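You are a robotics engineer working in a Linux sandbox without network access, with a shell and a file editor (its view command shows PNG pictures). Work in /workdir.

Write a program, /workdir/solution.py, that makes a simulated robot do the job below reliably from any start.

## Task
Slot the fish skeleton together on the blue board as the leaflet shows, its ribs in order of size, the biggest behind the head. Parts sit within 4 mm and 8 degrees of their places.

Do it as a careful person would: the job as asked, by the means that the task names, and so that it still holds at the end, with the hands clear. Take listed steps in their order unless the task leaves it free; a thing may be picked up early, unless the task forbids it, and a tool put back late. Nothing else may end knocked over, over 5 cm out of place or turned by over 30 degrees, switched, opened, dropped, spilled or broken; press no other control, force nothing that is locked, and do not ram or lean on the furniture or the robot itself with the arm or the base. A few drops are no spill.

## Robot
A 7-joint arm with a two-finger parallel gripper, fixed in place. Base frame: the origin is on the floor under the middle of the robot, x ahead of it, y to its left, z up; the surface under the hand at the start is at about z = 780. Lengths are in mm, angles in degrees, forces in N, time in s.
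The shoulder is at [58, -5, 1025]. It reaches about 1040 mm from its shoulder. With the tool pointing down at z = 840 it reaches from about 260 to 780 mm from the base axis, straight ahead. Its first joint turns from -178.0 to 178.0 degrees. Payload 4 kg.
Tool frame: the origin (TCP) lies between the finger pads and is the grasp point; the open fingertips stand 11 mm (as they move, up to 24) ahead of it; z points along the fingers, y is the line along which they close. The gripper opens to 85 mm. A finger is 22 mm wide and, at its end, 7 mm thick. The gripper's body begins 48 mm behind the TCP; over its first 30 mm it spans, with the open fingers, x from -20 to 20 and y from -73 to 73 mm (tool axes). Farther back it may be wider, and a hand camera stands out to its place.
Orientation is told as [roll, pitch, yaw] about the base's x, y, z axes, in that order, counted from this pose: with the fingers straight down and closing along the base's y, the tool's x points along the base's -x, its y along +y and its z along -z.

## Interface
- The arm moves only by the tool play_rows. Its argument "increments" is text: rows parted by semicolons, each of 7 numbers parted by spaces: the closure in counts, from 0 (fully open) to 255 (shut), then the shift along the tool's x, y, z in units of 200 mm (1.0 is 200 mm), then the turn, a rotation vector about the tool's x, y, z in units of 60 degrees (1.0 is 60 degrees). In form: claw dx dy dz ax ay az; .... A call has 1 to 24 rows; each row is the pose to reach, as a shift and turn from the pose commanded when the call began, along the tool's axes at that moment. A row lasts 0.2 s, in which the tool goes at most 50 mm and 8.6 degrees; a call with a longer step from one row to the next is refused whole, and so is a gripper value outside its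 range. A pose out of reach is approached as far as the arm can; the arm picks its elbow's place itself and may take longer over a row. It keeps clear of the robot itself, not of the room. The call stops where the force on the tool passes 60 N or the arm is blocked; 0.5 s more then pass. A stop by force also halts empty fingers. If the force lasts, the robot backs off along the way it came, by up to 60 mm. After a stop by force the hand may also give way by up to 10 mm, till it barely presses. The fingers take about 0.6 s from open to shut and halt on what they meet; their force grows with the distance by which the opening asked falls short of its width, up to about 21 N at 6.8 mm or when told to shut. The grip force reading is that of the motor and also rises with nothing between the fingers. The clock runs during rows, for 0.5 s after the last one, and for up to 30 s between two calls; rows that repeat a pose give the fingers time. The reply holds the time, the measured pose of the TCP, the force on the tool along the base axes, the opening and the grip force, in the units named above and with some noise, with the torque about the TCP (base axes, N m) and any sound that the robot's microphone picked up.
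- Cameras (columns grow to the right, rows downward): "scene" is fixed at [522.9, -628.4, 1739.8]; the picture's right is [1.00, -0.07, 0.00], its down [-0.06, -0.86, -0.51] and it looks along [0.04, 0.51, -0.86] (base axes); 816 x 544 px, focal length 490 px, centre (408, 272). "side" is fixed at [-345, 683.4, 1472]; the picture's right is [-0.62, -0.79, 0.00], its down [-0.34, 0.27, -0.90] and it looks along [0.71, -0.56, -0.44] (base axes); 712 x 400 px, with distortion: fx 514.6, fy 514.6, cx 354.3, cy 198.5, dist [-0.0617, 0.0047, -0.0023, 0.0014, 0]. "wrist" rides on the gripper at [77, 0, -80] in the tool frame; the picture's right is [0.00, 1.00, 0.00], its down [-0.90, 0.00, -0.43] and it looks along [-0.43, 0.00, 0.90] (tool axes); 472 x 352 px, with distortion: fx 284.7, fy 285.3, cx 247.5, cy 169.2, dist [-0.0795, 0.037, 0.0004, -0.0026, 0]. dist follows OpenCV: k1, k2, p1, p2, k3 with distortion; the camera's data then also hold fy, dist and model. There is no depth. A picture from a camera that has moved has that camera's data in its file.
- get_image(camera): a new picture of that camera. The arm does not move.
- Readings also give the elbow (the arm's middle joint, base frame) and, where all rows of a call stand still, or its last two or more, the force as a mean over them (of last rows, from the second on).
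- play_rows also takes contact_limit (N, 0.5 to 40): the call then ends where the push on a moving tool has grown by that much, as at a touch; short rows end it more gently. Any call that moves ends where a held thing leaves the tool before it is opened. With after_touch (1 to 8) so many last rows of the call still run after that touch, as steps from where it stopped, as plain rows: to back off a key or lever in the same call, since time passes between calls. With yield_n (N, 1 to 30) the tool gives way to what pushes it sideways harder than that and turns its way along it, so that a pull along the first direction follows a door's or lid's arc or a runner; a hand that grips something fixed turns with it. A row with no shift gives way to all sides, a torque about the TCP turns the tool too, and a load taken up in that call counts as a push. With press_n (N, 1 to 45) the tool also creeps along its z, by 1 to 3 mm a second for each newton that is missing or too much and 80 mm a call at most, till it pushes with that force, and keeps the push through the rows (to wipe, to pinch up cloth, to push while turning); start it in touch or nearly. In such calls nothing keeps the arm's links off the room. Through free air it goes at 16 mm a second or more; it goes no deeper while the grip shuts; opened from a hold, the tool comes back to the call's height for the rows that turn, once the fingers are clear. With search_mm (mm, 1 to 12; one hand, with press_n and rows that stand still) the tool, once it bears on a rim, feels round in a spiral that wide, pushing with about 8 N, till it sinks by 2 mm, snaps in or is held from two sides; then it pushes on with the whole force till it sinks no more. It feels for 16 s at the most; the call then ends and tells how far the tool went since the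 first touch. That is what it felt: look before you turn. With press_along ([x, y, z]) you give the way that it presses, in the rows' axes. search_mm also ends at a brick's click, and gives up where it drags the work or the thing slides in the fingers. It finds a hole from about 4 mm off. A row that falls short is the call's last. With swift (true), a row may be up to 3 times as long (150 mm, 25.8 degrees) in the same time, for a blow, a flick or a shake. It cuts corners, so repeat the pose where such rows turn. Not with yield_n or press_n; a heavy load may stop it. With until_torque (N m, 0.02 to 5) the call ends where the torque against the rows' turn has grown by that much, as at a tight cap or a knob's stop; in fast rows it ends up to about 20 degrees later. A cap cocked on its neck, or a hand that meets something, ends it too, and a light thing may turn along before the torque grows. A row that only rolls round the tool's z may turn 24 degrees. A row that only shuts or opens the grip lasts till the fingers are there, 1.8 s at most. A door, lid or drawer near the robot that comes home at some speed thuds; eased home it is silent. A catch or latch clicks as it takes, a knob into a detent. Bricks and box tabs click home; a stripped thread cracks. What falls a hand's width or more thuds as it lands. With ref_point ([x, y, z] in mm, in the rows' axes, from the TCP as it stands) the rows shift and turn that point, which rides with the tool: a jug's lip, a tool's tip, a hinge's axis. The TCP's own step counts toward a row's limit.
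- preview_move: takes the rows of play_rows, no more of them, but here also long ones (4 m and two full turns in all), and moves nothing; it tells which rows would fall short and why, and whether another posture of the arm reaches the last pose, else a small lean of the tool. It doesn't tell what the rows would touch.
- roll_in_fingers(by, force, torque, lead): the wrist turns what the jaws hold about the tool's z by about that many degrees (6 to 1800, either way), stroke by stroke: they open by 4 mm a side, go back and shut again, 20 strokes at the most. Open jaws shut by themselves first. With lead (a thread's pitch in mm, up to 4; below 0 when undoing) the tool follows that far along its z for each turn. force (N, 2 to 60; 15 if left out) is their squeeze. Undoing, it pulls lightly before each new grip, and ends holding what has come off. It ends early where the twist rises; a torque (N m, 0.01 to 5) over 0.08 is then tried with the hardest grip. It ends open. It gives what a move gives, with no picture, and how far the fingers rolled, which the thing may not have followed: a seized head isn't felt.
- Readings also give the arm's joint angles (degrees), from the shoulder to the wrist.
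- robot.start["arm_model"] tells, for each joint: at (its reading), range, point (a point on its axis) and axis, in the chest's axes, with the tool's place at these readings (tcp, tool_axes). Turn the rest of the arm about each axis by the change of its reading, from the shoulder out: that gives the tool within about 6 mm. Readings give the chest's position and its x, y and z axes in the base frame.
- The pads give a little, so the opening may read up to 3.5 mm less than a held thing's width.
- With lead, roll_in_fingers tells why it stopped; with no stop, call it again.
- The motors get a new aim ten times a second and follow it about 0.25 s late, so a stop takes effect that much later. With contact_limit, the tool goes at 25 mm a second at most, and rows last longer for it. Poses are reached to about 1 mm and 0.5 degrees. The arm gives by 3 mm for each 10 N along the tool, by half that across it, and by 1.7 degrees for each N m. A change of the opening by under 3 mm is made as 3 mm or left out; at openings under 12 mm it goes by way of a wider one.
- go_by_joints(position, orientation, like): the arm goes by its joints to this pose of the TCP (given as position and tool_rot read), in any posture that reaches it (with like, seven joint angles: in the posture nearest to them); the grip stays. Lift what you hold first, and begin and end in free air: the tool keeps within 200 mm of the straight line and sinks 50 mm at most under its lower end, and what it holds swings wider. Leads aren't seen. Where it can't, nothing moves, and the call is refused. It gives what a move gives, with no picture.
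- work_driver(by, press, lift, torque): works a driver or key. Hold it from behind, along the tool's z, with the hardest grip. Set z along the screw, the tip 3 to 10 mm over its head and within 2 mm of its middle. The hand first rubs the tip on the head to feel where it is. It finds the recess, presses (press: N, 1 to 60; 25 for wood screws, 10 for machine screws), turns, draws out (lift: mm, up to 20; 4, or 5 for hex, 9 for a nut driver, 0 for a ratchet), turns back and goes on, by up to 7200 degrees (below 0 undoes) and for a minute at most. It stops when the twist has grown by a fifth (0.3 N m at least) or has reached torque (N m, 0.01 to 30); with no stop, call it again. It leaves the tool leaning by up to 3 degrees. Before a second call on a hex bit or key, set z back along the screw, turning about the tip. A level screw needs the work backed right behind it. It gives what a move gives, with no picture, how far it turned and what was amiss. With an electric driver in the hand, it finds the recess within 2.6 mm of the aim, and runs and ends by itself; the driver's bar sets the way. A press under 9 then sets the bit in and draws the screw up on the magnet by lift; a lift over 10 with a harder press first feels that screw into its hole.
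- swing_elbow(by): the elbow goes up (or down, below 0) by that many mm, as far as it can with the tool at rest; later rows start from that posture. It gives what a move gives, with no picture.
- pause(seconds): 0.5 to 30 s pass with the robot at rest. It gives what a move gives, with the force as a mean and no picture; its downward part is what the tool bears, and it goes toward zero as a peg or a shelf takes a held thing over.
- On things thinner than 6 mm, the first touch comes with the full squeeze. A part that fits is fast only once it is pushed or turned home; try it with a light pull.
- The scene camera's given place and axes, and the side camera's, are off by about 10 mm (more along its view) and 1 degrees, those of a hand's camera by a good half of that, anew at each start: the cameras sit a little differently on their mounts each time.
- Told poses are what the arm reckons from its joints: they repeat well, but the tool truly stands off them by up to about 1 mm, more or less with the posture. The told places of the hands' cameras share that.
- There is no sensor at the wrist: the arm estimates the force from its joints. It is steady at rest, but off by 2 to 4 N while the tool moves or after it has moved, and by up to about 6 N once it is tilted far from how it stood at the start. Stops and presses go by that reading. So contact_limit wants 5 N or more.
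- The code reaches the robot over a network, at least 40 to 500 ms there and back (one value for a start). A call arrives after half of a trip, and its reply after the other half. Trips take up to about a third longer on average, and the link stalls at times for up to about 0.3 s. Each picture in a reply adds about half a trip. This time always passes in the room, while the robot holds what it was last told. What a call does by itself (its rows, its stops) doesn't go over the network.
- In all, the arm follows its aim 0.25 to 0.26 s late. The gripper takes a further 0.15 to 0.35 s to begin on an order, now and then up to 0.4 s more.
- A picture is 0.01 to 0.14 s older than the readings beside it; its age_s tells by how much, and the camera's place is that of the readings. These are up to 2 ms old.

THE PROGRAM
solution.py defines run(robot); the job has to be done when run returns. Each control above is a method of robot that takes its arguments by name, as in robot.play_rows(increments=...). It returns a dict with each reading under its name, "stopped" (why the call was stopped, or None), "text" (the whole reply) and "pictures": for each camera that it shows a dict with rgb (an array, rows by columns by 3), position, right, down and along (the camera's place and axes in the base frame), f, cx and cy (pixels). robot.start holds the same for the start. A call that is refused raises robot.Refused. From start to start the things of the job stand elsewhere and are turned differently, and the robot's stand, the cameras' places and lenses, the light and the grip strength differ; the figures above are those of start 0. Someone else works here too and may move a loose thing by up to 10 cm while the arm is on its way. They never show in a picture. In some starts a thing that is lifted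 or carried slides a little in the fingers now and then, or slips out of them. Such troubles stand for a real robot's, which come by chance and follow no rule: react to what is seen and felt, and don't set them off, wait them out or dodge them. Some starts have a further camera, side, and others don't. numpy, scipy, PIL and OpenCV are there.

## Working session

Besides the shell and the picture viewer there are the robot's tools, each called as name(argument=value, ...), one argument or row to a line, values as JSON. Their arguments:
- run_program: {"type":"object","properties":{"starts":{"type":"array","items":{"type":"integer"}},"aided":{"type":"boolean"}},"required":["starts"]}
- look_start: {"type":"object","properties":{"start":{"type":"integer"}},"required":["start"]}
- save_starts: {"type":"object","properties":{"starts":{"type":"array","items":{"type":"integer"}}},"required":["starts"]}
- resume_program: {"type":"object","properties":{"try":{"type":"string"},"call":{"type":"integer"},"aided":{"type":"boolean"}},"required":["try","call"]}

Start 0 reads:
time_s: 0.0
position: [360.3, -285.5, 1106.7]
tool_rot: [0.0, 0.0, 0.0]
wrist_force: [0.0, 0.0, 0.0]
moment: [0.0, 0.0, 0.0]
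width: 85.1
gripper_force: 0.0
joint angles: [-25.6, 14.1, 24.5, 79.9, -5.8, 87.2, -130.3]
elbow: [152.2, -51.1, 1431.9]
chest position: [-0.2, 0.1, 1024.7]
chest axes: [[1.0, -0.0002, 0.0], [0.0002, 1.0, 0.0], [0.0, 0.0, 1.0]]
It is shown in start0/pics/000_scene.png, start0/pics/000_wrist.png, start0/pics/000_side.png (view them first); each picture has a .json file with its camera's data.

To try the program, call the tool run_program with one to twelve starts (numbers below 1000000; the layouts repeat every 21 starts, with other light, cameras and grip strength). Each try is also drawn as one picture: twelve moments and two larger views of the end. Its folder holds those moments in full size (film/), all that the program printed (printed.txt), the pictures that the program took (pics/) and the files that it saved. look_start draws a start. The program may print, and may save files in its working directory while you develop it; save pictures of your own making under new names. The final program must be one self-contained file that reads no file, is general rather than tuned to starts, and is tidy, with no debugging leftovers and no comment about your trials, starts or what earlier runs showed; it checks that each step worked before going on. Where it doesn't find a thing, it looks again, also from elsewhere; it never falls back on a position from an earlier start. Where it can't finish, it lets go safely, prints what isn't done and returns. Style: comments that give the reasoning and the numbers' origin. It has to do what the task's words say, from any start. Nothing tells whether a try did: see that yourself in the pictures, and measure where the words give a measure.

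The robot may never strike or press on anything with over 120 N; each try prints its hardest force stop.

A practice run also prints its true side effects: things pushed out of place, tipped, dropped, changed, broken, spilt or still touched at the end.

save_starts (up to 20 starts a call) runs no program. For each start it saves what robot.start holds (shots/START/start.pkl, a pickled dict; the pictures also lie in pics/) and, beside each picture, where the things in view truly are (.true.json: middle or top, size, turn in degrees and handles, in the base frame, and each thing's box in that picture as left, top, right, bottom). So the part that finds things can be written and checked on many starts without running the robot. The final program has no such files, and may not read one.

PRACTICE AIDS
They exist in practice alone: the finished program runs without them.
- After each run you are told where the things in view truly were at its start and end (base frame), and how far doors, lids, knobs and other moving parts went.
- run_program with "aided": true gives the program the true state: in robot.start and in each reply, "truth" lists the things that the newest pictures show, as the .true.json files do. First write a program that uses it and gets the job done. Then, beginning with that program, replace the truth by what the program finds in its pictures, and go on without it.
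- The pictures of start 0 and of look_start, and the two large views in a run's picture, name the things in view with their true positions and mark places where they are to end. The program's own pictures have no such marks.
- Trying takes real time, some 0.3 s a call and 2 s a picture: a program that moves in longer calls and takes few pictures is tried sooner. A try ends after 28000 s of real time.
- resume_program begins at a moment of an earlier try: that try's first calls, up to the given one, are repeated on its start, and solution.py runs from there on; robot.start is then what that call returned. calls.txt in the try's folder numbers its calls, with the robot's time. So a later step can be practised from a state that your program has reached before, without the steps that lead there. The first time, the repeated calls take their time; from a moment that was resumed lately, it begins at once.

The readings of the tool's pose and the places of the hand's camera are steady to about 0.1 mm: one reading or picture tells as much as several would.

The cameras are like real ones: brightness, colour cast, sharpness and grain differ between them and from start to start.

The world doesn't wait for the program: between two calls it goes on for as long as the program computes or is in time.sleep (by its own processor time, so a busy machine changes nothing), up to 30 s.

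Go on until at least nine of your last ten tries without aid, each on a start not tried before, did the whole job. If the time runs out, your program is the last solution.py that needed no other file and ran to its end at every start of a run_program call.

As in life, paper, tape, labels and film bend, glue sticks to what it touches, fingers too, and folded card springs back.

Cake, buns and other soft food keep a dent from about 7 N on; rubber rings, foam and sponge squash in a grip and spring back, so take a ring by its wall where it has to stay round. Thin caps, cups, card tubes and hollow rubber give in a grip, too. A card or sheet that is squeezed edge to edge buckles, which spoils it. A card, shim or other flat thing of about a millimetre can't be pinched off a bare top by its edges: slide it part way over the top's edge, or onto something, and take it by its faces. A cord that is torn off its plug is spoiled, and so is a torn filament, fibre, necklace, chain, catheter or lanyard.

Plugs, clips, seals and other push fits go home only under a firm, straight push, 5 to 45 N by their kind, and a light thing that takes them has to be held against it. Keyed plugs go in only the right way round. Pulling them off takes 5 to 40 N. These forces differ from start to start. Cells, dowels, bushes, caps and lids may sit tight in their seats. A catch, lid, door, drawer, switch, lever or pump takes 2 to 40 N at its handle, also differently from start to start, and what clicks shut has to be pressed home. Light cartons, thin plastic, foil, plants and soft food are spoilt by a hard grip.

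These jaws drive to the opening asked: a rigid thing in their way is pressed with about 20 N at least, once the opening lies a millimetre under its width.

```bash
cd /workdir; ls -laR . | head -50; cat start0/pics/*.json; nproc; free -g; python3 -c "import numpy, scipy, cv2, PIL; print(numpy.__version__, scipy.__version__, cv2.__version__, PIL.__version__)"; python3 --version
```

```text
.:
total 16
drwxr-xr-x  4 agent agent 4096 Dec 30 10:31 .
drwxr-xr-x 22 root  root  4096 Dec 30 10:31 ..
drwxr-xr-x  2 agent agent 4096 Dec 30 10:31 pics
drwxr-xr-x  3 agent agent 4096 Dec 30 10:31 start0

./pics:
total 8
drwxr-xr-x 2 agent agent 4096 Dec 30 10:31 .
drwxr-xr-x 4 agent agent 4096 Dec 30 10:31 ..

./start0:
total 12
drwxr-xr-x 3 agent agent 4096 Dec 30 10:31 .
drwxr-xr-x 4 agent agent 4096 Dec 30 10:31 ..
drwxr-xr-x 2 agent agent 4096 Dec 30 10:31 pics

./start0/pics:
total 1236
drwxr-xr-x 2 agent agent   4096 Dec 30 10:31 .
drwxr-xr-x 3 agent agent   4096 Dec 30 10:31 ..
-rw-r--r-- 1 agent agent    196 Jan  1  1970 000_scene.json
-rw-r--r-- 1 agent agent 573907 Jan  1  1970 000_scene.png
-rw-r--r-- 1 agent agent    271 Jan  1  1970 000_side.json
-rw-r--r-- 1 agent agent 412624 Jan  1  1970 000_side.png
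-rw-r--r-- 1 agent agent    273 Jan  1  1970 000_wrist.json
-rw-r--r-- 1 agent agent 250286 Jan  1  1970 000_wrist.png
{"position": [522.9, -628.4, 1739.8], "right": [0.9973, -0.0733, 0.0], "down": [-0.063, -0.8563, -0.5126], "along": [0.0376, 0.5112, -0.8586], "f": 490.4, "cx": 408.0, "cy": 272.0, "age_s": 0.091}{"position": [-345.0, 683.4, 1472.0], "right": [-0.619, -0.7854, 0.0], "down": [-0.3424, 0.2698, -0.9], "along": [0.7069, -0.557, -0.436], "f": 514.6, "cx": 354.3, "cy": 198.5, "fy": 514.6, "dist": [-0.0617, 0.0047, -0.0023, 0.0014, 0], "model": "radial", "age_s": 0.125}{"position": [283.2, -285.6, 1185.0], "right": [0.0004, 1.0, -0.0016], "down": [0.9026, 0.0004, 0.4305], "along": [0.4305, -0.0016, -0.9026], "f": 284.7, "cx": 247.5, "cy": 169.2, "fy": 285.3, "dist": [-0.0795, 0.037, 0.0004, -0.0026, 0], "model": "radial", "age_s": 0.038}2
               total        used        free      shared  buff/cache   available
Mem:               3           0           3           0           0           3
Swap:              0           0           0
2.3.5 1.16.1 4.12.0 12.3.0
Python 3.13.15
```

View /workdir/start0/pics/000_scene.png

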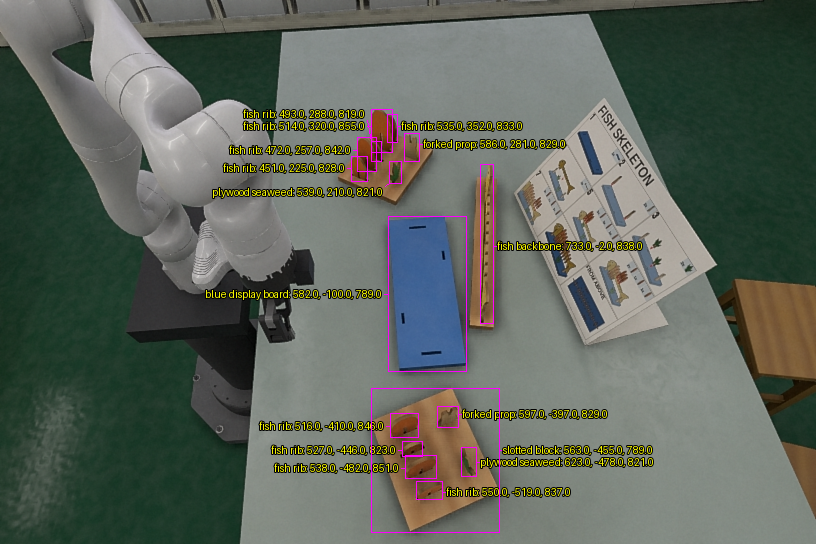

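View /workdir/start0/pics/000_wrist.png

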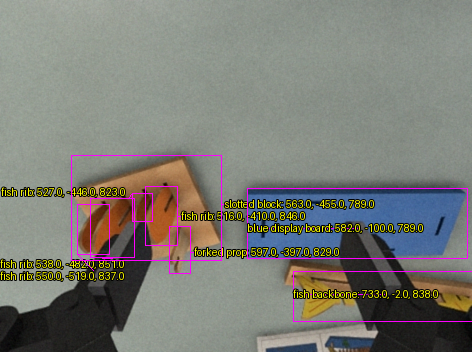

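View /workdir/start0/pics/000_side.png

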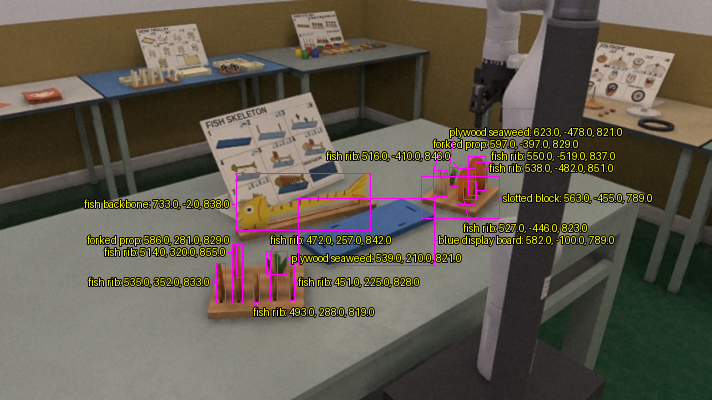

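save_starts(
  starts=[0,1,2,3,4,5,6,7,8,9,10,11,12,13,14,15,16,17,18,19],
)

```text
shots/0: start.pkl, pics/000_scene.true.json, pics/000_wrist.true.json, pics/000_side.true.json
shots/1: start.pkl, pics/000_scene.true.json, pics/000_wrist.true.json, pics/000_side.true.json
shots/2: start.pkl, pics/000_scene.true.json, pics/000_wrist.true.json, pics/000_side.true.json
shots/3: start.pkl, pics/000_scene.true.json, pics/000_wrist.true.json, pics/000_side.true.json
shots/4: start.pkl, pics/000_scene.true.json, pics/000_wrist.true.json, pics/000_side.true.json
shots/5: start.pkl, pics/000_scene.true.json, pics/000_wrist.true.json, pics/000_side.true.json
shots/6: start.pkl, pics/000_scene.true.json, pics/000_wrist.true.json, pics/000_side.true.json
shots/7: start.pkl, pics/000_scene.true.json, pics/000_wrist.true.json, pics/000_side.true.json
shots/8: start.pkl, pics/000_scene.true.json, pics/000_wrist.true.json, pics/000_side.true.json
shots/9: start.pkl, pics/000_scene.true.json, pics/000_wrist.true.json, pics/000_side.true.json
shots/10: start.pkl, pics/000_scene.true.json, pics/000_wrist.true.json, pics/000_side.true.json
shots/11: start.pkl, pics/000_scene.true.json, pics/000_wrist.true.json, pics/000_side.true.json
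shots/12: start.pkl, pics/000_scene.true.json, pics/000_wrist.true.json, pics/000_side.true.json
shots/13: start.pkl, pics/000_scene.true.json, pics/000_wrist.true.json, pics/000_side.true.json
shots/14: start.pkl, pics/000_scene.true.json, pics/000_wrist.true.json, pics/000_side.true.json
shots/15: start.pkl, pics/000_scene.true.json, pics/000_wrist.true.json, pics/000_side.true.json
shots/16: start.pkl, pics/000_scene.true.json, pics/000_wrist.true.json, pics/000_side.true.json
shots/17: start.pkl, pics/000_scene.true.json, pics/000_wrist.true.json, pics/000_side.true.json
shots/18: start.pkl, pics/000_scene.true.json, pics/000_wrist.true.json, pics/000_side.true.json
shots/19: start.pkl, pics/000_scene.true.json, pics/000_wrist.true.json, pics/000_side.true.json
```

look_start(
  start=1,
)

```text
time_s: 0.0
position: [394.9, 236.0, 1118.5]
tool_rot: [-0.1, 0.0, -0.1]
wrist_force: [0.0, 0.0, 0.0]
moment: [0.0, 0.0, 0.0]
width: 85.3
gripper_force: 0.0
joint angles: [26.0, 13.7, -12.2, 77.7, 2.9, 89.0, 142.0]
elbow: [151.0, 38.0, 1434.1]
chest position: [0.1, 0.1, 1024.9]
chest axes: [[1.0, -0.0002, 0.0], [0.0002, 1.0, 0.0], [0.0, 0.0, 1.0]]
pictures: runs/002_start1/pics/000_scene.png, runs/002_start1/pics/000_wrist.png, runs/002_start1/pics/000_side.png
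```

```bash
cd /workdir; ls shots/0 shots/0/pics runs/*; cat shots/0/pics/000_scene.true.json; echo; cat shots/0/pics/000_side.true.json; python3 -c "
import pickle
s=pickle.load(open('shots/0/start.pkl','rb'))
for k,v in s.items():
    if k!='pictures': print(k,v)
for k,v in s['pictures'].items():
    print(k,{a:(b if a!='rgb' else b.shape) for a,b in v.items()})
"
```

```text
runs/002_start1:
pics

shots/0:
pics
start.pkl

shots/0/pics:
000_scene.json
000_scene.png
000_scene.true.json
000_side.json
000_side.png
000_side.true.json
000_wrist.json
000_wrist.png
000_wrist.true.json
{"time_s": 0.0, "things": [{"name": "fish backbone", "centre": [733.0, -2.0, 838.0], "size": [397.0, 6.0, 106.0], "yaw": -101.0, "tilt": 0, "foot_top_z": [785.0, 891.0], "box": [480, 164, 493, 323]}, {"name": "fish rib", "centre": [535.0, 352.0, 833.0], "size": [6.0, 43.0, 95.0], "yaw": -123.0, "tilt": 0, "foot_top_z": [785.0, 880.0], "box": [387, 114, 397, 142]}, {"name": "fish rib", "centre": [514.0, 320.0, 855.0], "size": [6.0, 58.0, 140.0], "yaw": -123.0, "tilt": 0, "foot_top_z": [785.0, 925.0], "box": [371, 109, 392, 152]}, {"name": "fish rib", "centre": [493.0, 288.0, 819.0], "size": [6.0, 34.0, 68.0], "yaw": -123.0, "tilt": 0, "foot_top_z": [785.0, 853.0], "box": [371, 141, 381, 161]}, {"name": "fish rib", "centre": [472.0, 257.0, 842.0], "size": [6.0, 49.0, 113.0], "yaw": -123.0, "tilt": 0, "foot_top_z": [785.0, 898.0], "box": [357, 137, 376, 171]}, {"name": "fish rib", "centre": [451.0, 225.0, 828.0], "size": [6.0, 40.0, 86.0], "yaw": -123.0, "tilt": 0, "foot_top_z": [785.0, 871.0], "box": [351, 156, 367, 181]}, {"name": "forked prop", "centre": [586.0, 281.0, 829.0], "size": [6.0, 40.0, 89.0], "yaw": -123.0, "tilt": 0, "foot_top_z": [785.0, 874.0], "box": [404, 133, 419, 161]}, {"name":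 "plywood seaweed", "centre": [539.0, 210.0, 821.0], "size": [48.0, 6.0, 72.0], "yaw": -123.0, "tilt": 0, "foot_top_z": [785.0, 857.0], "box": [389, 161, 401, 183]}, {"name": "fish rib", "centre": [516.0, -410.0, 846.0], "size": [6.0, 52.0, 122.0], "yaw": -72.0, "tilt": 0, "foot_top_z": [785.0, 907.0], "box": [390, 413, 418, 437]}, {"name": "fish rib", "centre": [527.0, -446.0, 823.0], "size": [6.0, 37.0, 77.0], "yaw": -72.0, "tilt": 0, "foot_top_z": [785.0, 862.0], "box": [402, 441, 422, 456]}, {"name": "fish rib", "centre": [538.0, -482.0, 851.0], "size": [6.0, 55.0, 131.0], "yaw": -72.0, "tilt": 0, "foot_top_z": [785.0, 916.0], "box": [405, 455, 436, 478]}, {"name": "fish rib", "centre": [550.0, -519.0, 837.0], "size": [6.0, 46.0, 104.0], "yaw": -72.0, "tilt": 0, "foot_top_z": [785.0, 889.0], "box": [416, 481, 442, 499]}, {"name": "forked prop", "centre": [597.0, -397.0, 829.0], "size": [6.0, 40.0, 89.0], "yaw": -72.0, "tilt": 0, "foot_top_z": [785.0, 874.0], "box": [437, 406, 458, 427]}, {"name": "plywood seaweed", "centre": [623.0, -478.0, 821.0], "size": [48.0, 6.0, 72.0], "yaw": -72.0, "tilt": 0, "foot_top_z": [785.0, 857.0], "box": [461, 447, 476, 476]}, {"name": "slotted block", "centre": [563.0, -455.0, 789.0], "size": [200.0, 170.0, 18.0], "yaw": -72.0, "tilt": 0, "foot_top_z": [780.0, 798.0], "box": [371, 388, 499, 532]}, {"name": "blue display board", "centre": [582.0, -100.0, 789.0], "size": [370.0, 136.0, 18.0], "yaw": -90.0, "tilt": 0, "foot_top_z": [780.0, 798.0], "box": [388, 216, 466, 371]}]}
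{"time_s": 0.0, "things": [{"name": "fish backbone", "centre": [733.0, -2.0, 838.0], "size": [397.0, 6.0, 106.0], "yaw": -101.0, "tilt": 0, "foot_top_z": [785.0, 891.0], "box": [236, 173, 370, 230]}, {"name": "fish rib", "centre": [535.0, 352.0, 833.0], "size": [6.0, 43.0, 95.0], "yaw": -123.0, "tilt": 0, "foot_top_z": [785.0, 880.0], "box": [216, 263, 225, 303]}, {"name": "fish rib", "centre": [514.0, 320.0, 855.0], "size": [6.0, 58.0, 140.0], "yaw": -123.0, "tilt": 0, "foot_top_z": [785.0, 925.0], "box": [232, 244, 242, 303]}, {"name": "fish rib", "centre": [493.0, 288.0, 819.0], "size": [6.0, 34.0, 68.0], "yaw": -123.0, "tilt": 0, "foot_top_z": [785.0, 853.0], "box": [253, 273, 259, 302]}, {"name": "fish rib", "centre": [472.0, 257.0, 842.0], "size": [6.0, 49.0, 113.0], "yaw": -123.0, "tilt": 0, "foot_top_z": [785.0, 898.0], "box": [270, 253, 277, 301]}, {"name": "fish rib", "centre": [451.0, 225.0, 828.0], "size": [6.0, 40.0, 86.0], "yaw": -123.0, "tilt": 0, "foot_top_z": [785.0, 871.0], "box": [289, 264, 294, 300]}, {"name": "forked prop", "centre": [586.0, 281.0, 829.0], "size": [6.0, 40.0, 89.0], "yaw": -123.0, "tilt": 0, "foot_top_z": [785.0, 874.0], "box": [236, 243, 243, 277]}, {"name": "plywood seaweed", "centre": [539.0, 210.0, 821.0], "size": [48.0, 6.0, 72.0], "yaw": -123.0, "tilt": 0, "foot_top_z": [785.0, 857.0], "box": [266, 251, 287, 274]}, {"name": "fish rib", "centre": [516.0, -410.0, 846.0], "size": [6.0, 52.0, 122.0], "yaw": -72.0, "tilt": 0, "foot_top_z": [785.0, 907.0], "box": [457, 168, 475, 204]}, {"name": "fish rib", "centre": [527.0, -446.0, 823.0], "size": [6.0, 37.0, 77.0], "yaw": -72.0, "tilt": 0, "foot_top_z": [785.0, 862.0], "box": [463, 181, 476, 199]}, {"name": "fish rib", "centre": [538.0, -482.0, 851.0], "size": [6.0, 55.0, 131.0], "yaw":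 -72.0, "tilt": 0, "foot_top_z": [785.0, 916.0], "box": [468, 156, 485, 195]}, {"name": "fish rib", "centre": [550.0, -519.0, 837.0], "size": [6.0, 46.0, 104.0], "yaw": -72.0, "tilt": 0, "foot_top_z": [785.0, 889.0], "box": [475, 162, 487, 190]}, {"name": "forked prop", "centre": [597.0, -397.0, 829.0], "size": [6.0, 40.0, 89.0], "yaw": -72.0, "tilt": 0, "foot_top_z": [785.0, 874.0], "box": [433, 170, 447, 196]}, {"name": "plywood seaweed", "centre": [623.0, -478.0, 821.0], "size": [48.0, 6.0, 72.0], "yaw": -72.0, "tilt": 0, "foot_top_z": [785.0, 857.0], "box": [449, 167, 457, 186]}, {"name": "slotted block", "centre": [563.0, -455.0, 789.0], "size": [200.0, 170.0, 18.0], "yaw": -72.0, "tilt": 0, "foot_top_z": [780.0, 798.0], "box": [421, 176, 499, 218]}, {"name": "blue display board", "centre": [582.0, -100.0, 789.0], "size": [370.0, 136.0, 18.0], "yaw": -90.0, "tilt": 0, "foot_top_z": [780.0, 798.0], "box": [298, 198, 434, 265]}]}stopped None
text time_s: 0.0
position: [360.3, -285.5, 1106.7]
tool_rot: [0.0, 0.0, 0.0]
wrist_force: [0.0, 0.0, 0.0]
moment: [0.0, 0.0, 0.0]
width: 85.1
gripper_force: 0.0
joint angles: [-25.6, 14.1, 24.5, 79.9, -5.8, 87.2, -130.3]
elbow: [152.2, -51.1, 1431.9]
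chest position: [-0.2, 0.1, 1024.7]
chest axes: [[1.0, -0.0002, 0.0], [0.0002, 1.0, 0.0], [0.0, 0.0, 1.0]]
time_s 0.0
position [360.3, -285.5, 1106.7]
tool_rot [0.0, 0.0, 0.0]
wrist_force [0.0, 0.0, 0.0]
moment [0.0, 0.0, 0.0]
width 85.1
gripper_force 0.0
joint angles [-25.6, 14.1, 24.5, 79.9, -5.8, 87.2, -130.3]
elbow [152.2, -51.1, 1431.9]
chest position [-0.2, 0.1, 1024.7]
chest axes [[1.0, -0.0002, 0.0], [0.0002, 1.0, 0.0], [0.0, 0.0, 1.0]]
arm_model {'at': [-25.59, 14.1, 24.45, 79.91, -5.79, 87.25, -130.32], 'range': [[-175.0, 175.0], [-126.0, 126.0], [-175.0, 175.0], [2.0, 145.0], [-175.0, 175.0], [-117.0, 117.0], [-175.0, 175.0]], 'point': [[60.0, 0.0, -128.4], [57.7, -4.8, 0.0], [101.2, -32.7, 204.0], [152.2, -50.7, 407.4], [291.8, -205.3, 396.7], [360.4, -285.9, 391.5], [360.4, -285.7, 224.1]], 'axis': [[0.0, 0.0, 1.0], [0.4319, 0.9019, 0.0], [-0.2198, 0.1052, -0.9699], [0.7552, 0.6477, -0.1009], [-0.6465, 0.7614, 0.0485], [0.7623, 0.6472, -0.0001], [0.0004, -0.0003, 1.0]], 'slides': [False, False, False, False, False, False, False], 'tcp': [360.4, -285.6, 82.0], 'tool_axes': [[-1.0, -0.0002, 0.0004], [-0.0002, 1.0, 0.0003], [-0.0004, 0.0003, -1.0]]}
scene {'position': array([ 522.9, -628.4, 1739.8]), 'right': array([ 0.9973, -0.0733,  0.    ]), 'down': array([-0.063 , -0.8563, -0.5126]), 'along': array([ 0.0376,  0.5112, -0.8586]), 'f': 490.4, 'cx': 408.0, 'cy': 272.0, 'age_s': 0.091, 'rgb': (544, 816, 3)}
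wrist {'position': array([ 283.2, -285.6, 1185. ]), 'right': array([ 4.0e-04,  1.0e+00, -1.6e-03]), 'down': array([9.026e-01, 4.000e-04, 4.305e-01]), 'along': array([ 0.4305, -0.0016, -0.9026]), 'f': 284.7, 'cx': 247.5, 'cy': 169.2, 'fy': 285.3, 'dist': array([-0.0795,  0.037 ,  0.0004, -0.0026,  0.    ]), 'model': 'radial', 'age_s': 0.038, 'rgb': (352, 472, 3)}
side {'position': array([-345. ,  683.4, 1472. ]), 'right': array([-0.619 , -0.7854,  0.    ]), 'down': array([-0.3424,  0.2698, -0.9   ]), 'along': array([ 0.7069, -0.557 , -0.436 ]), 'f': 514.6, 'cx': 354.3, 'cy': 198.5, 'fy': 514.6, 'dist': array([-0.0617,  0.0047, -0.0023,  0.0014,  0.    ]), 'model': 'radial', 'age_s': 0.125, 'rgb': (400, 712, 3)}
```

View /workdir/runs/002_start1/pics/000_scene.png

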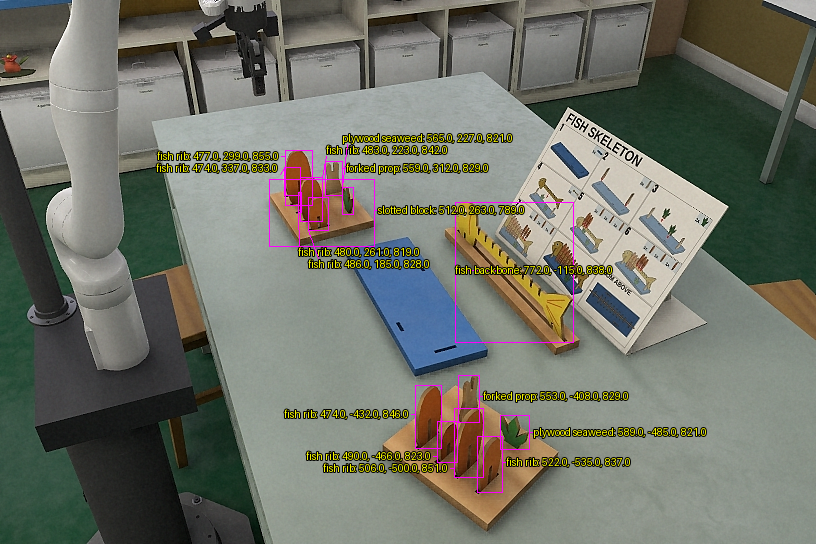

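View /workdir/runs/002_start1/pics/000_side.png

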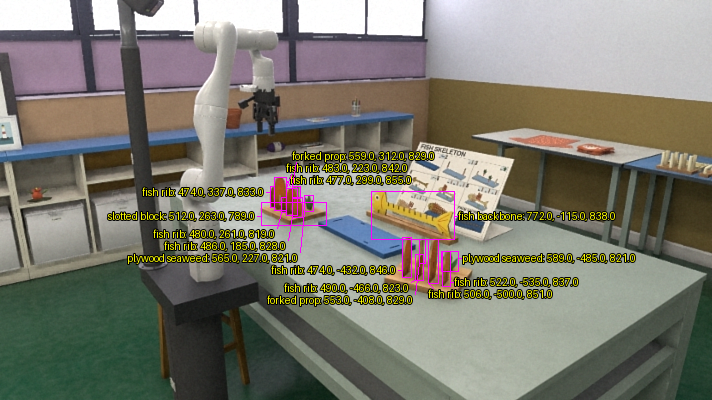

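```bash
cd /workdir; cat > tab.py <<'E'
import json,pickle,glob,numpy as np
for s in range(20):
    st=pickle.load(open(f'shots/{s}/start.pkl','rb'))
    print('==',s,st['position'],st['tool_rot'],list(st['pictures']), 'scene',st['pictures']['scene']['position'],st['pictures']['scene']['f'],st['pictures']['scene']['rgb'].shape,'wrist',st['pictures']['wrist']['f'],st['pictures']['wrist']['rgb'].shape)
    seen={}
    for f in glob.glob(f'shots/{s}/pics/*.true.json'):
        for t in json.load(open(f))['things']:
            seen[(t['name'],tuple(t['centre']))]=t
    for k,t in sorted(seen.items()):
        if t['name'] in('fish backbone','blue display board','slotted block') or s<0 or t['name'] not in ('fish rib','forked prop','plywood seaweed'): print('  ',t['name'],t['centre'],t['size'],t['yaw'])
    print('   ribs',[(int(t['size'][2]),int(t['centre'][0]),int(t['centre'][1])) for k,t in sorted(seen.items(),key=lambda kv:kv[0][1][1]) if t['name']=='fish rib'])
E
python3 tab.py
python3 -c "
from PIL import Image
for k in range(5):
    im=Image.new('RGB',(1632,1088))
    for i in range(4):
        im.paste(Image.open(f'shots/{4*k+i}/pics/000_scene.png'),((i%2)*816,(i//2)*544))
    im.save(f'pics/m{k}.png')
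"
```

```text
== 0 [360.3, -285.5, 1106.7] [0.0, 0.0, 0.0] ['scene', 'wrist', 'side'] scene [ 522.9 -628.4 1739.8] 490.4 (544, 816, 3) wrist 284.7 (352, 472, 3)
   blue display board [582.0, -100.0, 789.0] [370.0, 136.0, 18.0] -90.0
   fish backbone [733.0, -2.0, 838.0] [397.0, 6.0, 106.0] -101.0
   slotted block [563.0, -455.0, 789.0] [200.0, 170.0, 18.0] -72.0
   ribs [(104, 550, -519), (131, 538, -482), (77, 527, -446), (122, 516, -410), (86, 451, 225), (113, 472, 257), (68, 493, 288), (140, 514, 320), (95, 535, 352)]
== 1 [394.9, 236.0, 1118.5] [-0.1, 0.0, -0.1] ['scene', 'wrist', 'side'] scene [  159.7 -1109.8  1676.6] 747.3 (544, 816, 3) wrist 284.7 (352, 472, 3)
   fish backbone [772.0, -115.0, 838.0] [397.0, 6.0, 106.0] -86.0
   slotted block [512.0, 263.0, 789.0] [200.0, 170.0, 18.0] -86.0
   ribs [(104, 522, -535), (131, 506, -500), (77, 490, -466), (122, 474, -432), (86, 486, 185), (113, 483, 223), (68, 480, 261), (140, 477, 299), (95, 474, 337)]
== 2 [458.7, -39.2, 1100.2] [0.0, -0.1, -0.2] ['scene', 'wrist', 'side'] scene [ 548.4 -562.3 1741.6] 491.3 (544, 816, 3) wrist 284.7 (352, 472, 3)
   blue display board [682.0, 0.0, 789.0] [370.0, 136.0, 18.0] -90.0
   fish backbone [843.0, 16.0, 838.0] [397.0, 6.0, 106.0] -86.0
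   ribs [(104, 579, -429), (131, 557, -399), (77, 535, -368), (122, 513, -337), (86, 628, 258), (113, 611, 292), (68, 594, 326), (140, 577, 360), (95, 561, 394)]
== 3 [439.5, 135.9, 1038.4] [0.0, 0.0, 0.0] ['scene', 'wrist', 'side'] scene [ 390.7  556.9 1586.6] 647.2 (544, 816, 3) wrist 284.7 (352, 472, 3)
   blue display board [632.0, -50.0, 789.0] [370.0, 136.0, 18.0] -90.0
   fish backbone [811.0, 29.0, 838.0] [397.0, 6.0, 106.0] -96.0
   slotted block [615.0, 269.0, 789.0] [200.0, 170.0, 18.0] -103.0
   ribs [(104, 568, -433), (131, 578, -397), (77, 589, -360), (122, 599, -324), (86, 567, 202), (113, 575, 239), (68, 584, 276), (140, 593, 313), (95, 602, 350)]
== 4 [437.3, 135.1, 1040.7] [0.0, 0.0, 0.0] ['scene', 'wrist', 'side'] scene [ 296.1 -670.4 2035.3] 690.5 (544, 816, 3) wrist 284.7 (352, 472, 3)
   blue display board [582.0, 0.0, 789.0] [370.0, 136.0, 18.0] -90.0
   fish backbone [756.0, -35.0, 838.0] [397.0, 6.0, 106.0] -86.0
   slotted block [601.0, 341.0, 789.0] [200.0, 170.0, 18.0] -101.0
   ribs [(104, 602, -428), (131, 600, -390), (77, 598, -352), (122, 596, -314), (86, 554, 273), (113, 562, 310), (68, 569, 347), (140, 577, 384), (95, 584, 422)]
== 5 [504.3, -75.7, 1087.5] [0.0, 0.1, 0.0] ['scene', 'wrist', 'side'] scene [  -52.7 -1035.6  1599. ] 747.3 (544, 816, 3) wrist 284.7 (352, 472, 3)
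   blue display board [582.0, -150.0, 789.0] [370.0, 136.0, 18.0] -90.0
   fish backbone [715.0, -262.0, 838.0] [397.0, 6.0, 106.0] -83.0
   grooved strip [715.0, -267.0, 789.0] [410.0, 50.0, 18.0] -83.0
   ribs [(104, 468, -564), (131, 469, -526), (77, 471, -488), (122, 473, -450), (86, 650, 119), (113, 632, 153), (68, 615, 186), (140, 597, 220), (95, 580, 254)]
== 6 [535.3, 158.5, 1070.2] [0.0, -0.1, -0.1] ['scene', 'wrist', 'side'] scene [ 254.1 -601.1 1679.3] 589.7 (544, 816, 3) wrist 284.7 (352, 472, 3)
   blue display board [582.0, -100.0, 789.0] [370.0, 136.0, 18.0] -90.0
   fish backbone [764.0, -70.0, 838.0] [397.0, 6.0, 106.0] -79.0
   slotted block [561.0, 227.0, 789.0] [200.0, 170.0, 18.0] -70.0
   ribs [(104, 525, -510), (131, 507, -477), (77, 489, -444), (122, 471, -410), (86, 557, 145), (113, 544, 180), (68, 531, 216), (140, 518, 252), (95, 504, 287)]
== 7 [400.4, -205.6, 1125.2] [0.0, -0.1, 0.0] ['scene', 'wrist', 'side'] scene [ 208.5  506.  1619.5] 577.9 (544, 816, 3) wrist 284.7 (352, 472, 3)
   fish backbone [819.0, 59.0, 838.0] [397.0, 6.0, 106.0] -90.0
   slotted block [600.0, -356.0, 789.0] [200.0, 170.0, 18.0] -112.0
   ribs [(104, 549, -397), (131, 563, -362), (77, 577, -327), (122, 591, -291), (86, 554, 239), (113, 550, 277), (68, 545, 315), (140, 541, 352), (95, 536, 390)]
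== 8 [484.8, 175.3, 1039.9] [0.0, 0.0, 0.0] ['scene', 'wrist', 'side'] scene [ 240.3 -746.2 1700.5] 471.3 (544, 816, 3) wrist 284.7 (352, 472, 3)
   fish backbone [724.0, -201.0, 838.0] [397.0, 6.0, 106.0] -95.0
   slotted block [621.0, 184.0, 789.0] [200.0, 170.0, 18.0] -54.0
   ribs [(104, 463, -622), (131, 455, -585), (77, 447, -548), (122, 439, -511), (86, 640, 103), (113, 618, 134), (68, 595, 165), (140, 573, 195), (95, 550, 226)]
== 9 [455.5, 66.0, 1095.9] [0.1, 0.0, 0.1] ['scene', 'wrist', 'side'] scene [ 413.7  496.3 1735.2] 500.8 (544, 816, 3) wrist 284.7 (352, 472, 3)
   blue display board [582.0, -50.0, 789.0] [370.0, 136.0, 18.0] -90.0
   fish backbone [763.0, 11.0, 838.0] [397.0, 6.0, 106.0] -81.0
   slotted block [515.0, 297.0, 789.0] [200.0, 170.0, 18.0] -111.0
   ribs [(104, 647, -475), (131, 626, -444), (77, 604, -413), (122, 583, -381), (86, 458, 238), (113, 472, 273), (68, 486, 309), (140, 499, 344), (95, 513, 379)]
== 10 [311.0, -285.9, 1045.1] [-0.1, 0.0, -0.2] ['scene', 'wrist', 'side'] scene [ 855.7 -872.4 1702.1] 645.8 (544, 816, 3) wrist 284.7 (352, 472, 3)
   blue display board [412.0, -482.0, 789.0] [370.0, 136.0, 18.0] -135.0
   fish backbone [554.0, -531.0, 838.0] [397.0, 6.0, 106.0] -134.0
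   slotted block [607.0, -152.0, 789.0] [200.0, 170.0, 18.0] -130.0
   ribs [(104, 21, -684), (131, 53, -663), (77, 85, -643), (122, 117, -622), (86, 534, -189), (113, 558, -160), (68, 583, -131), (140, 607, -102), (95, 632, -73)]
== 11 [337.2, 312.6, 1095.0] [0.0, 0.0, 0.0] ['scene', 'wrist', 'side'] scene [ 150.6 -729.9 1910.6] 747.3 (544, 816, 3) wrist 284.7 (352, 472, 3)
   fish backbone [726.0, 23.0, 838.0] [397.0, 6.0, 106.0] -83.0
   slotted block [604.0, 376.0, 789.0] [200.0, 170.0, 18.0] -72.0
   ribs [(104, 629, -393), (131, 642, -357), (77, 656, -321), (122, 669, -286), (86, 597, 293), (113, 585, 329), (68, 574, 366), (140, 562, 402), (95, 550, 438)]
== 12 [459.7, 18.7, 1043.4] [0.0, 0.0, -0.1] ['scene', 'wrist', 'side'] scene [ 602.1 -786.7 1640.3] 519.8 (544, 816, 3) wrist 284.7 (352, 472, 3)
   blue display board [582.0, -100.0, 789.0] [370.0, 136.0, 18.0] -90.0
   fish backbone [758.0, -90.0, 838.0] [397.0, 6.0, 106.0] -94.0
   slotted block [597.0, 276.0, 789.0] [200.0, 170.0, 18.0] -120.0
   ribs [(104, 516, -482), (131, 539, -452), (77, 562, -422), (122, 585, -392), (86, 532, 227), (113, 551, 259), (68, 570, 292), (140, 589, 325), (95, 608, 358)]
== 13 [440.9, -130.2, 1082.6] [0.0, 0.0, 0.0] ['scene', 'wrist', 'side'] scene [ 128.1  836.3 1774. ] 747.3 (544, 816, 3) wrist 284.7 (352, 472, 3)
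   blue display board [632.0, -50.0, 789.0] [370.0, 136.0, 18.0] -90.0
   fish backbone [813.0, -120.0, 838.0] [397.0, 6.0, 106.0] -103.0
   slotted block [587.0, -426.0, 789.0] [200.0, 170.0, 18.0] -96.0
   ribs [(104, 550, -479), (131, 554, -441), (77, 557, -404), (122, 561, -366), (86, 584, 245), (113, 578, 283), (68, 572, 320), (140, 567, 358), (95, 561, 396)]
== 14 [403.0, -221.2, 1097.7] [0.0, 0.0, 0.0] ['scene', 'wrist', 'side'] scene [ 144.1  990.7 2227.5] 747.3 (544, 816, 3) wrist 284.7 (352, 472, 3)
   blue display board [632.0, -50.0, 789.0] [370.0, 136.0, 18.0] -90.0
   fish backbone [769.0, -6.0, 838.0] [397.0, 6.0, 106.0] -85.0
   slotted block [609.0, -357.0, 789.0] [200.0, 170.0, 18.0] -90.0
   ribs [(104, 576, -414), (131, 577, -376), (77, 577, -338), (122, 577, -300), (86, 580, 269), (113, 591, 305), (68, 602, 342), (140, 613, 378), (95, 624, 414)]
== 15 [368.2, 275.2, 1109.0] [0.0, 0.0, 0.0] ['scene', 'wrist', 'side'] scene [ -238.9 -1248.   1894.2] 747.3 (544, 816, 3) wrist 284.7 (352, 472, 3)
   fish backbone [733.0, -92.0, 838.0] [397.0, 6.0, 106.0] -94.0
   slotted block [520.0, 262.0, 789.0] [200.0, 170.0, 18.0] -88.0
   ribs [(104, 617, -536), (131, 593, -507), (77, 570, -477), (122, 546, -447), (86, 490, 185), (113, 489, 223), (68, 488, 261), (140, 486, 299), (95, 485, 337)]
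== 16 [467.5, -276.8, 1063.5] [0.0, 0.0, 0.0] ['scene', 'wrist', 'side'] scene [  10.8  688.  1756.7] 747.3 (544, 816, 3) wrist 284.7 (352, 472, 3)
   blue display board [632.0, -100.0, 789.0] [370.0, 136.0, 18.0] -90.0
   fish backbone [803.0, -141.0, 838.0] [397.0, 6.0, 106.0] -105.0
   slotted block [537.0, -441.0, 789.0] [200.0, 170.0, 18.0] -109.0
   ribs [(104, 488, -484), (131, 501, -449), (77, 513, -413), (122, 526, -377), (86, 645, 179), (113, 638, 217), (68, 631, 254), (140, 624, 292), (95, 617, 329)]
== 17 [380.4, -278.4, 1036.8] [0.0, 0.0, 0.0] ['scene', 'wrist', 'side'] scene [ 269.   609.2 1967.9] 737.9 (544, 816, 3) wrist 284.7 (352, 472, 3)
   blue display board [582.0, -100.0, 789.0] [370.0, 136.0, 18.0] -90.0
   fish backbone [749.0, -156.0, 838.0] [397.0, 6.0, 106.0] -97.0
   slotted block [567.0, -452.0, 789.0] [200.0, 170.0, 18.0] -71.0
   ribs [(104, 555, -516), (131, 543, -480), (77, 530, -444), (122, 518, -408), (86, 580, 169), (113, 582, 207), (68, 583, 245), (140, 584, 283), (95, 585, 321)]
== 18 [442.6, 124.8, 1126.7] [0.1, -0.1, -0.1] ['scene', 'wrist', 'side'] scene [ 302.5 -702.6 1618.7] 508.8 (544, 816, 3) wrist 284.7 (352, 472, 3)
   blue display board [582.0, -100.0, 789.0] [370.0, 136.0, 18.0] -90.0
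   fish backbone [718.0, -167.0, 838.0] [397.0, 6.0, 106.0] -94.0
   slotted block [584.0, 221.0, 789.0] [200.0, 170.0, 18.0] -100.0
   ribs [(104, 517, -531), (131, 518, -493), (77, 519, -455), (122, 520, -417), (86, 539, 152), (113, 546, 189), (68, 552, 226), (140, 559, 264), (95, 566, 301)]
== 19 [401.1, 224.9, 1090.9] [0.0, 0.0, 0.0] ['scene', 'wrist', 'side'] scene [ 188.3 -574.9 1592.3] 645.2 (544, 816, 3) wrist 284.7 (352, 472, 3)
   blue display board [582.0, 0.0, 789.0] [370.0, 136.0, 18.0] -90.0
   fish backbone [718.0, 61.0, 838.0] [397.0, 6.0, 106.0] -96.0
   slotted block [511.0, 363.0, 789.0] [200.0, 170.0, 18.0] -79.0
   ribs [(104, 643, -387), (131, 653, -350), (77, 663, -313), (122, 673, -277), (86, 494, 282), (113, 487, 319), (68, 479, 357), (140, 472, 394), (95, 465, 431)]
```

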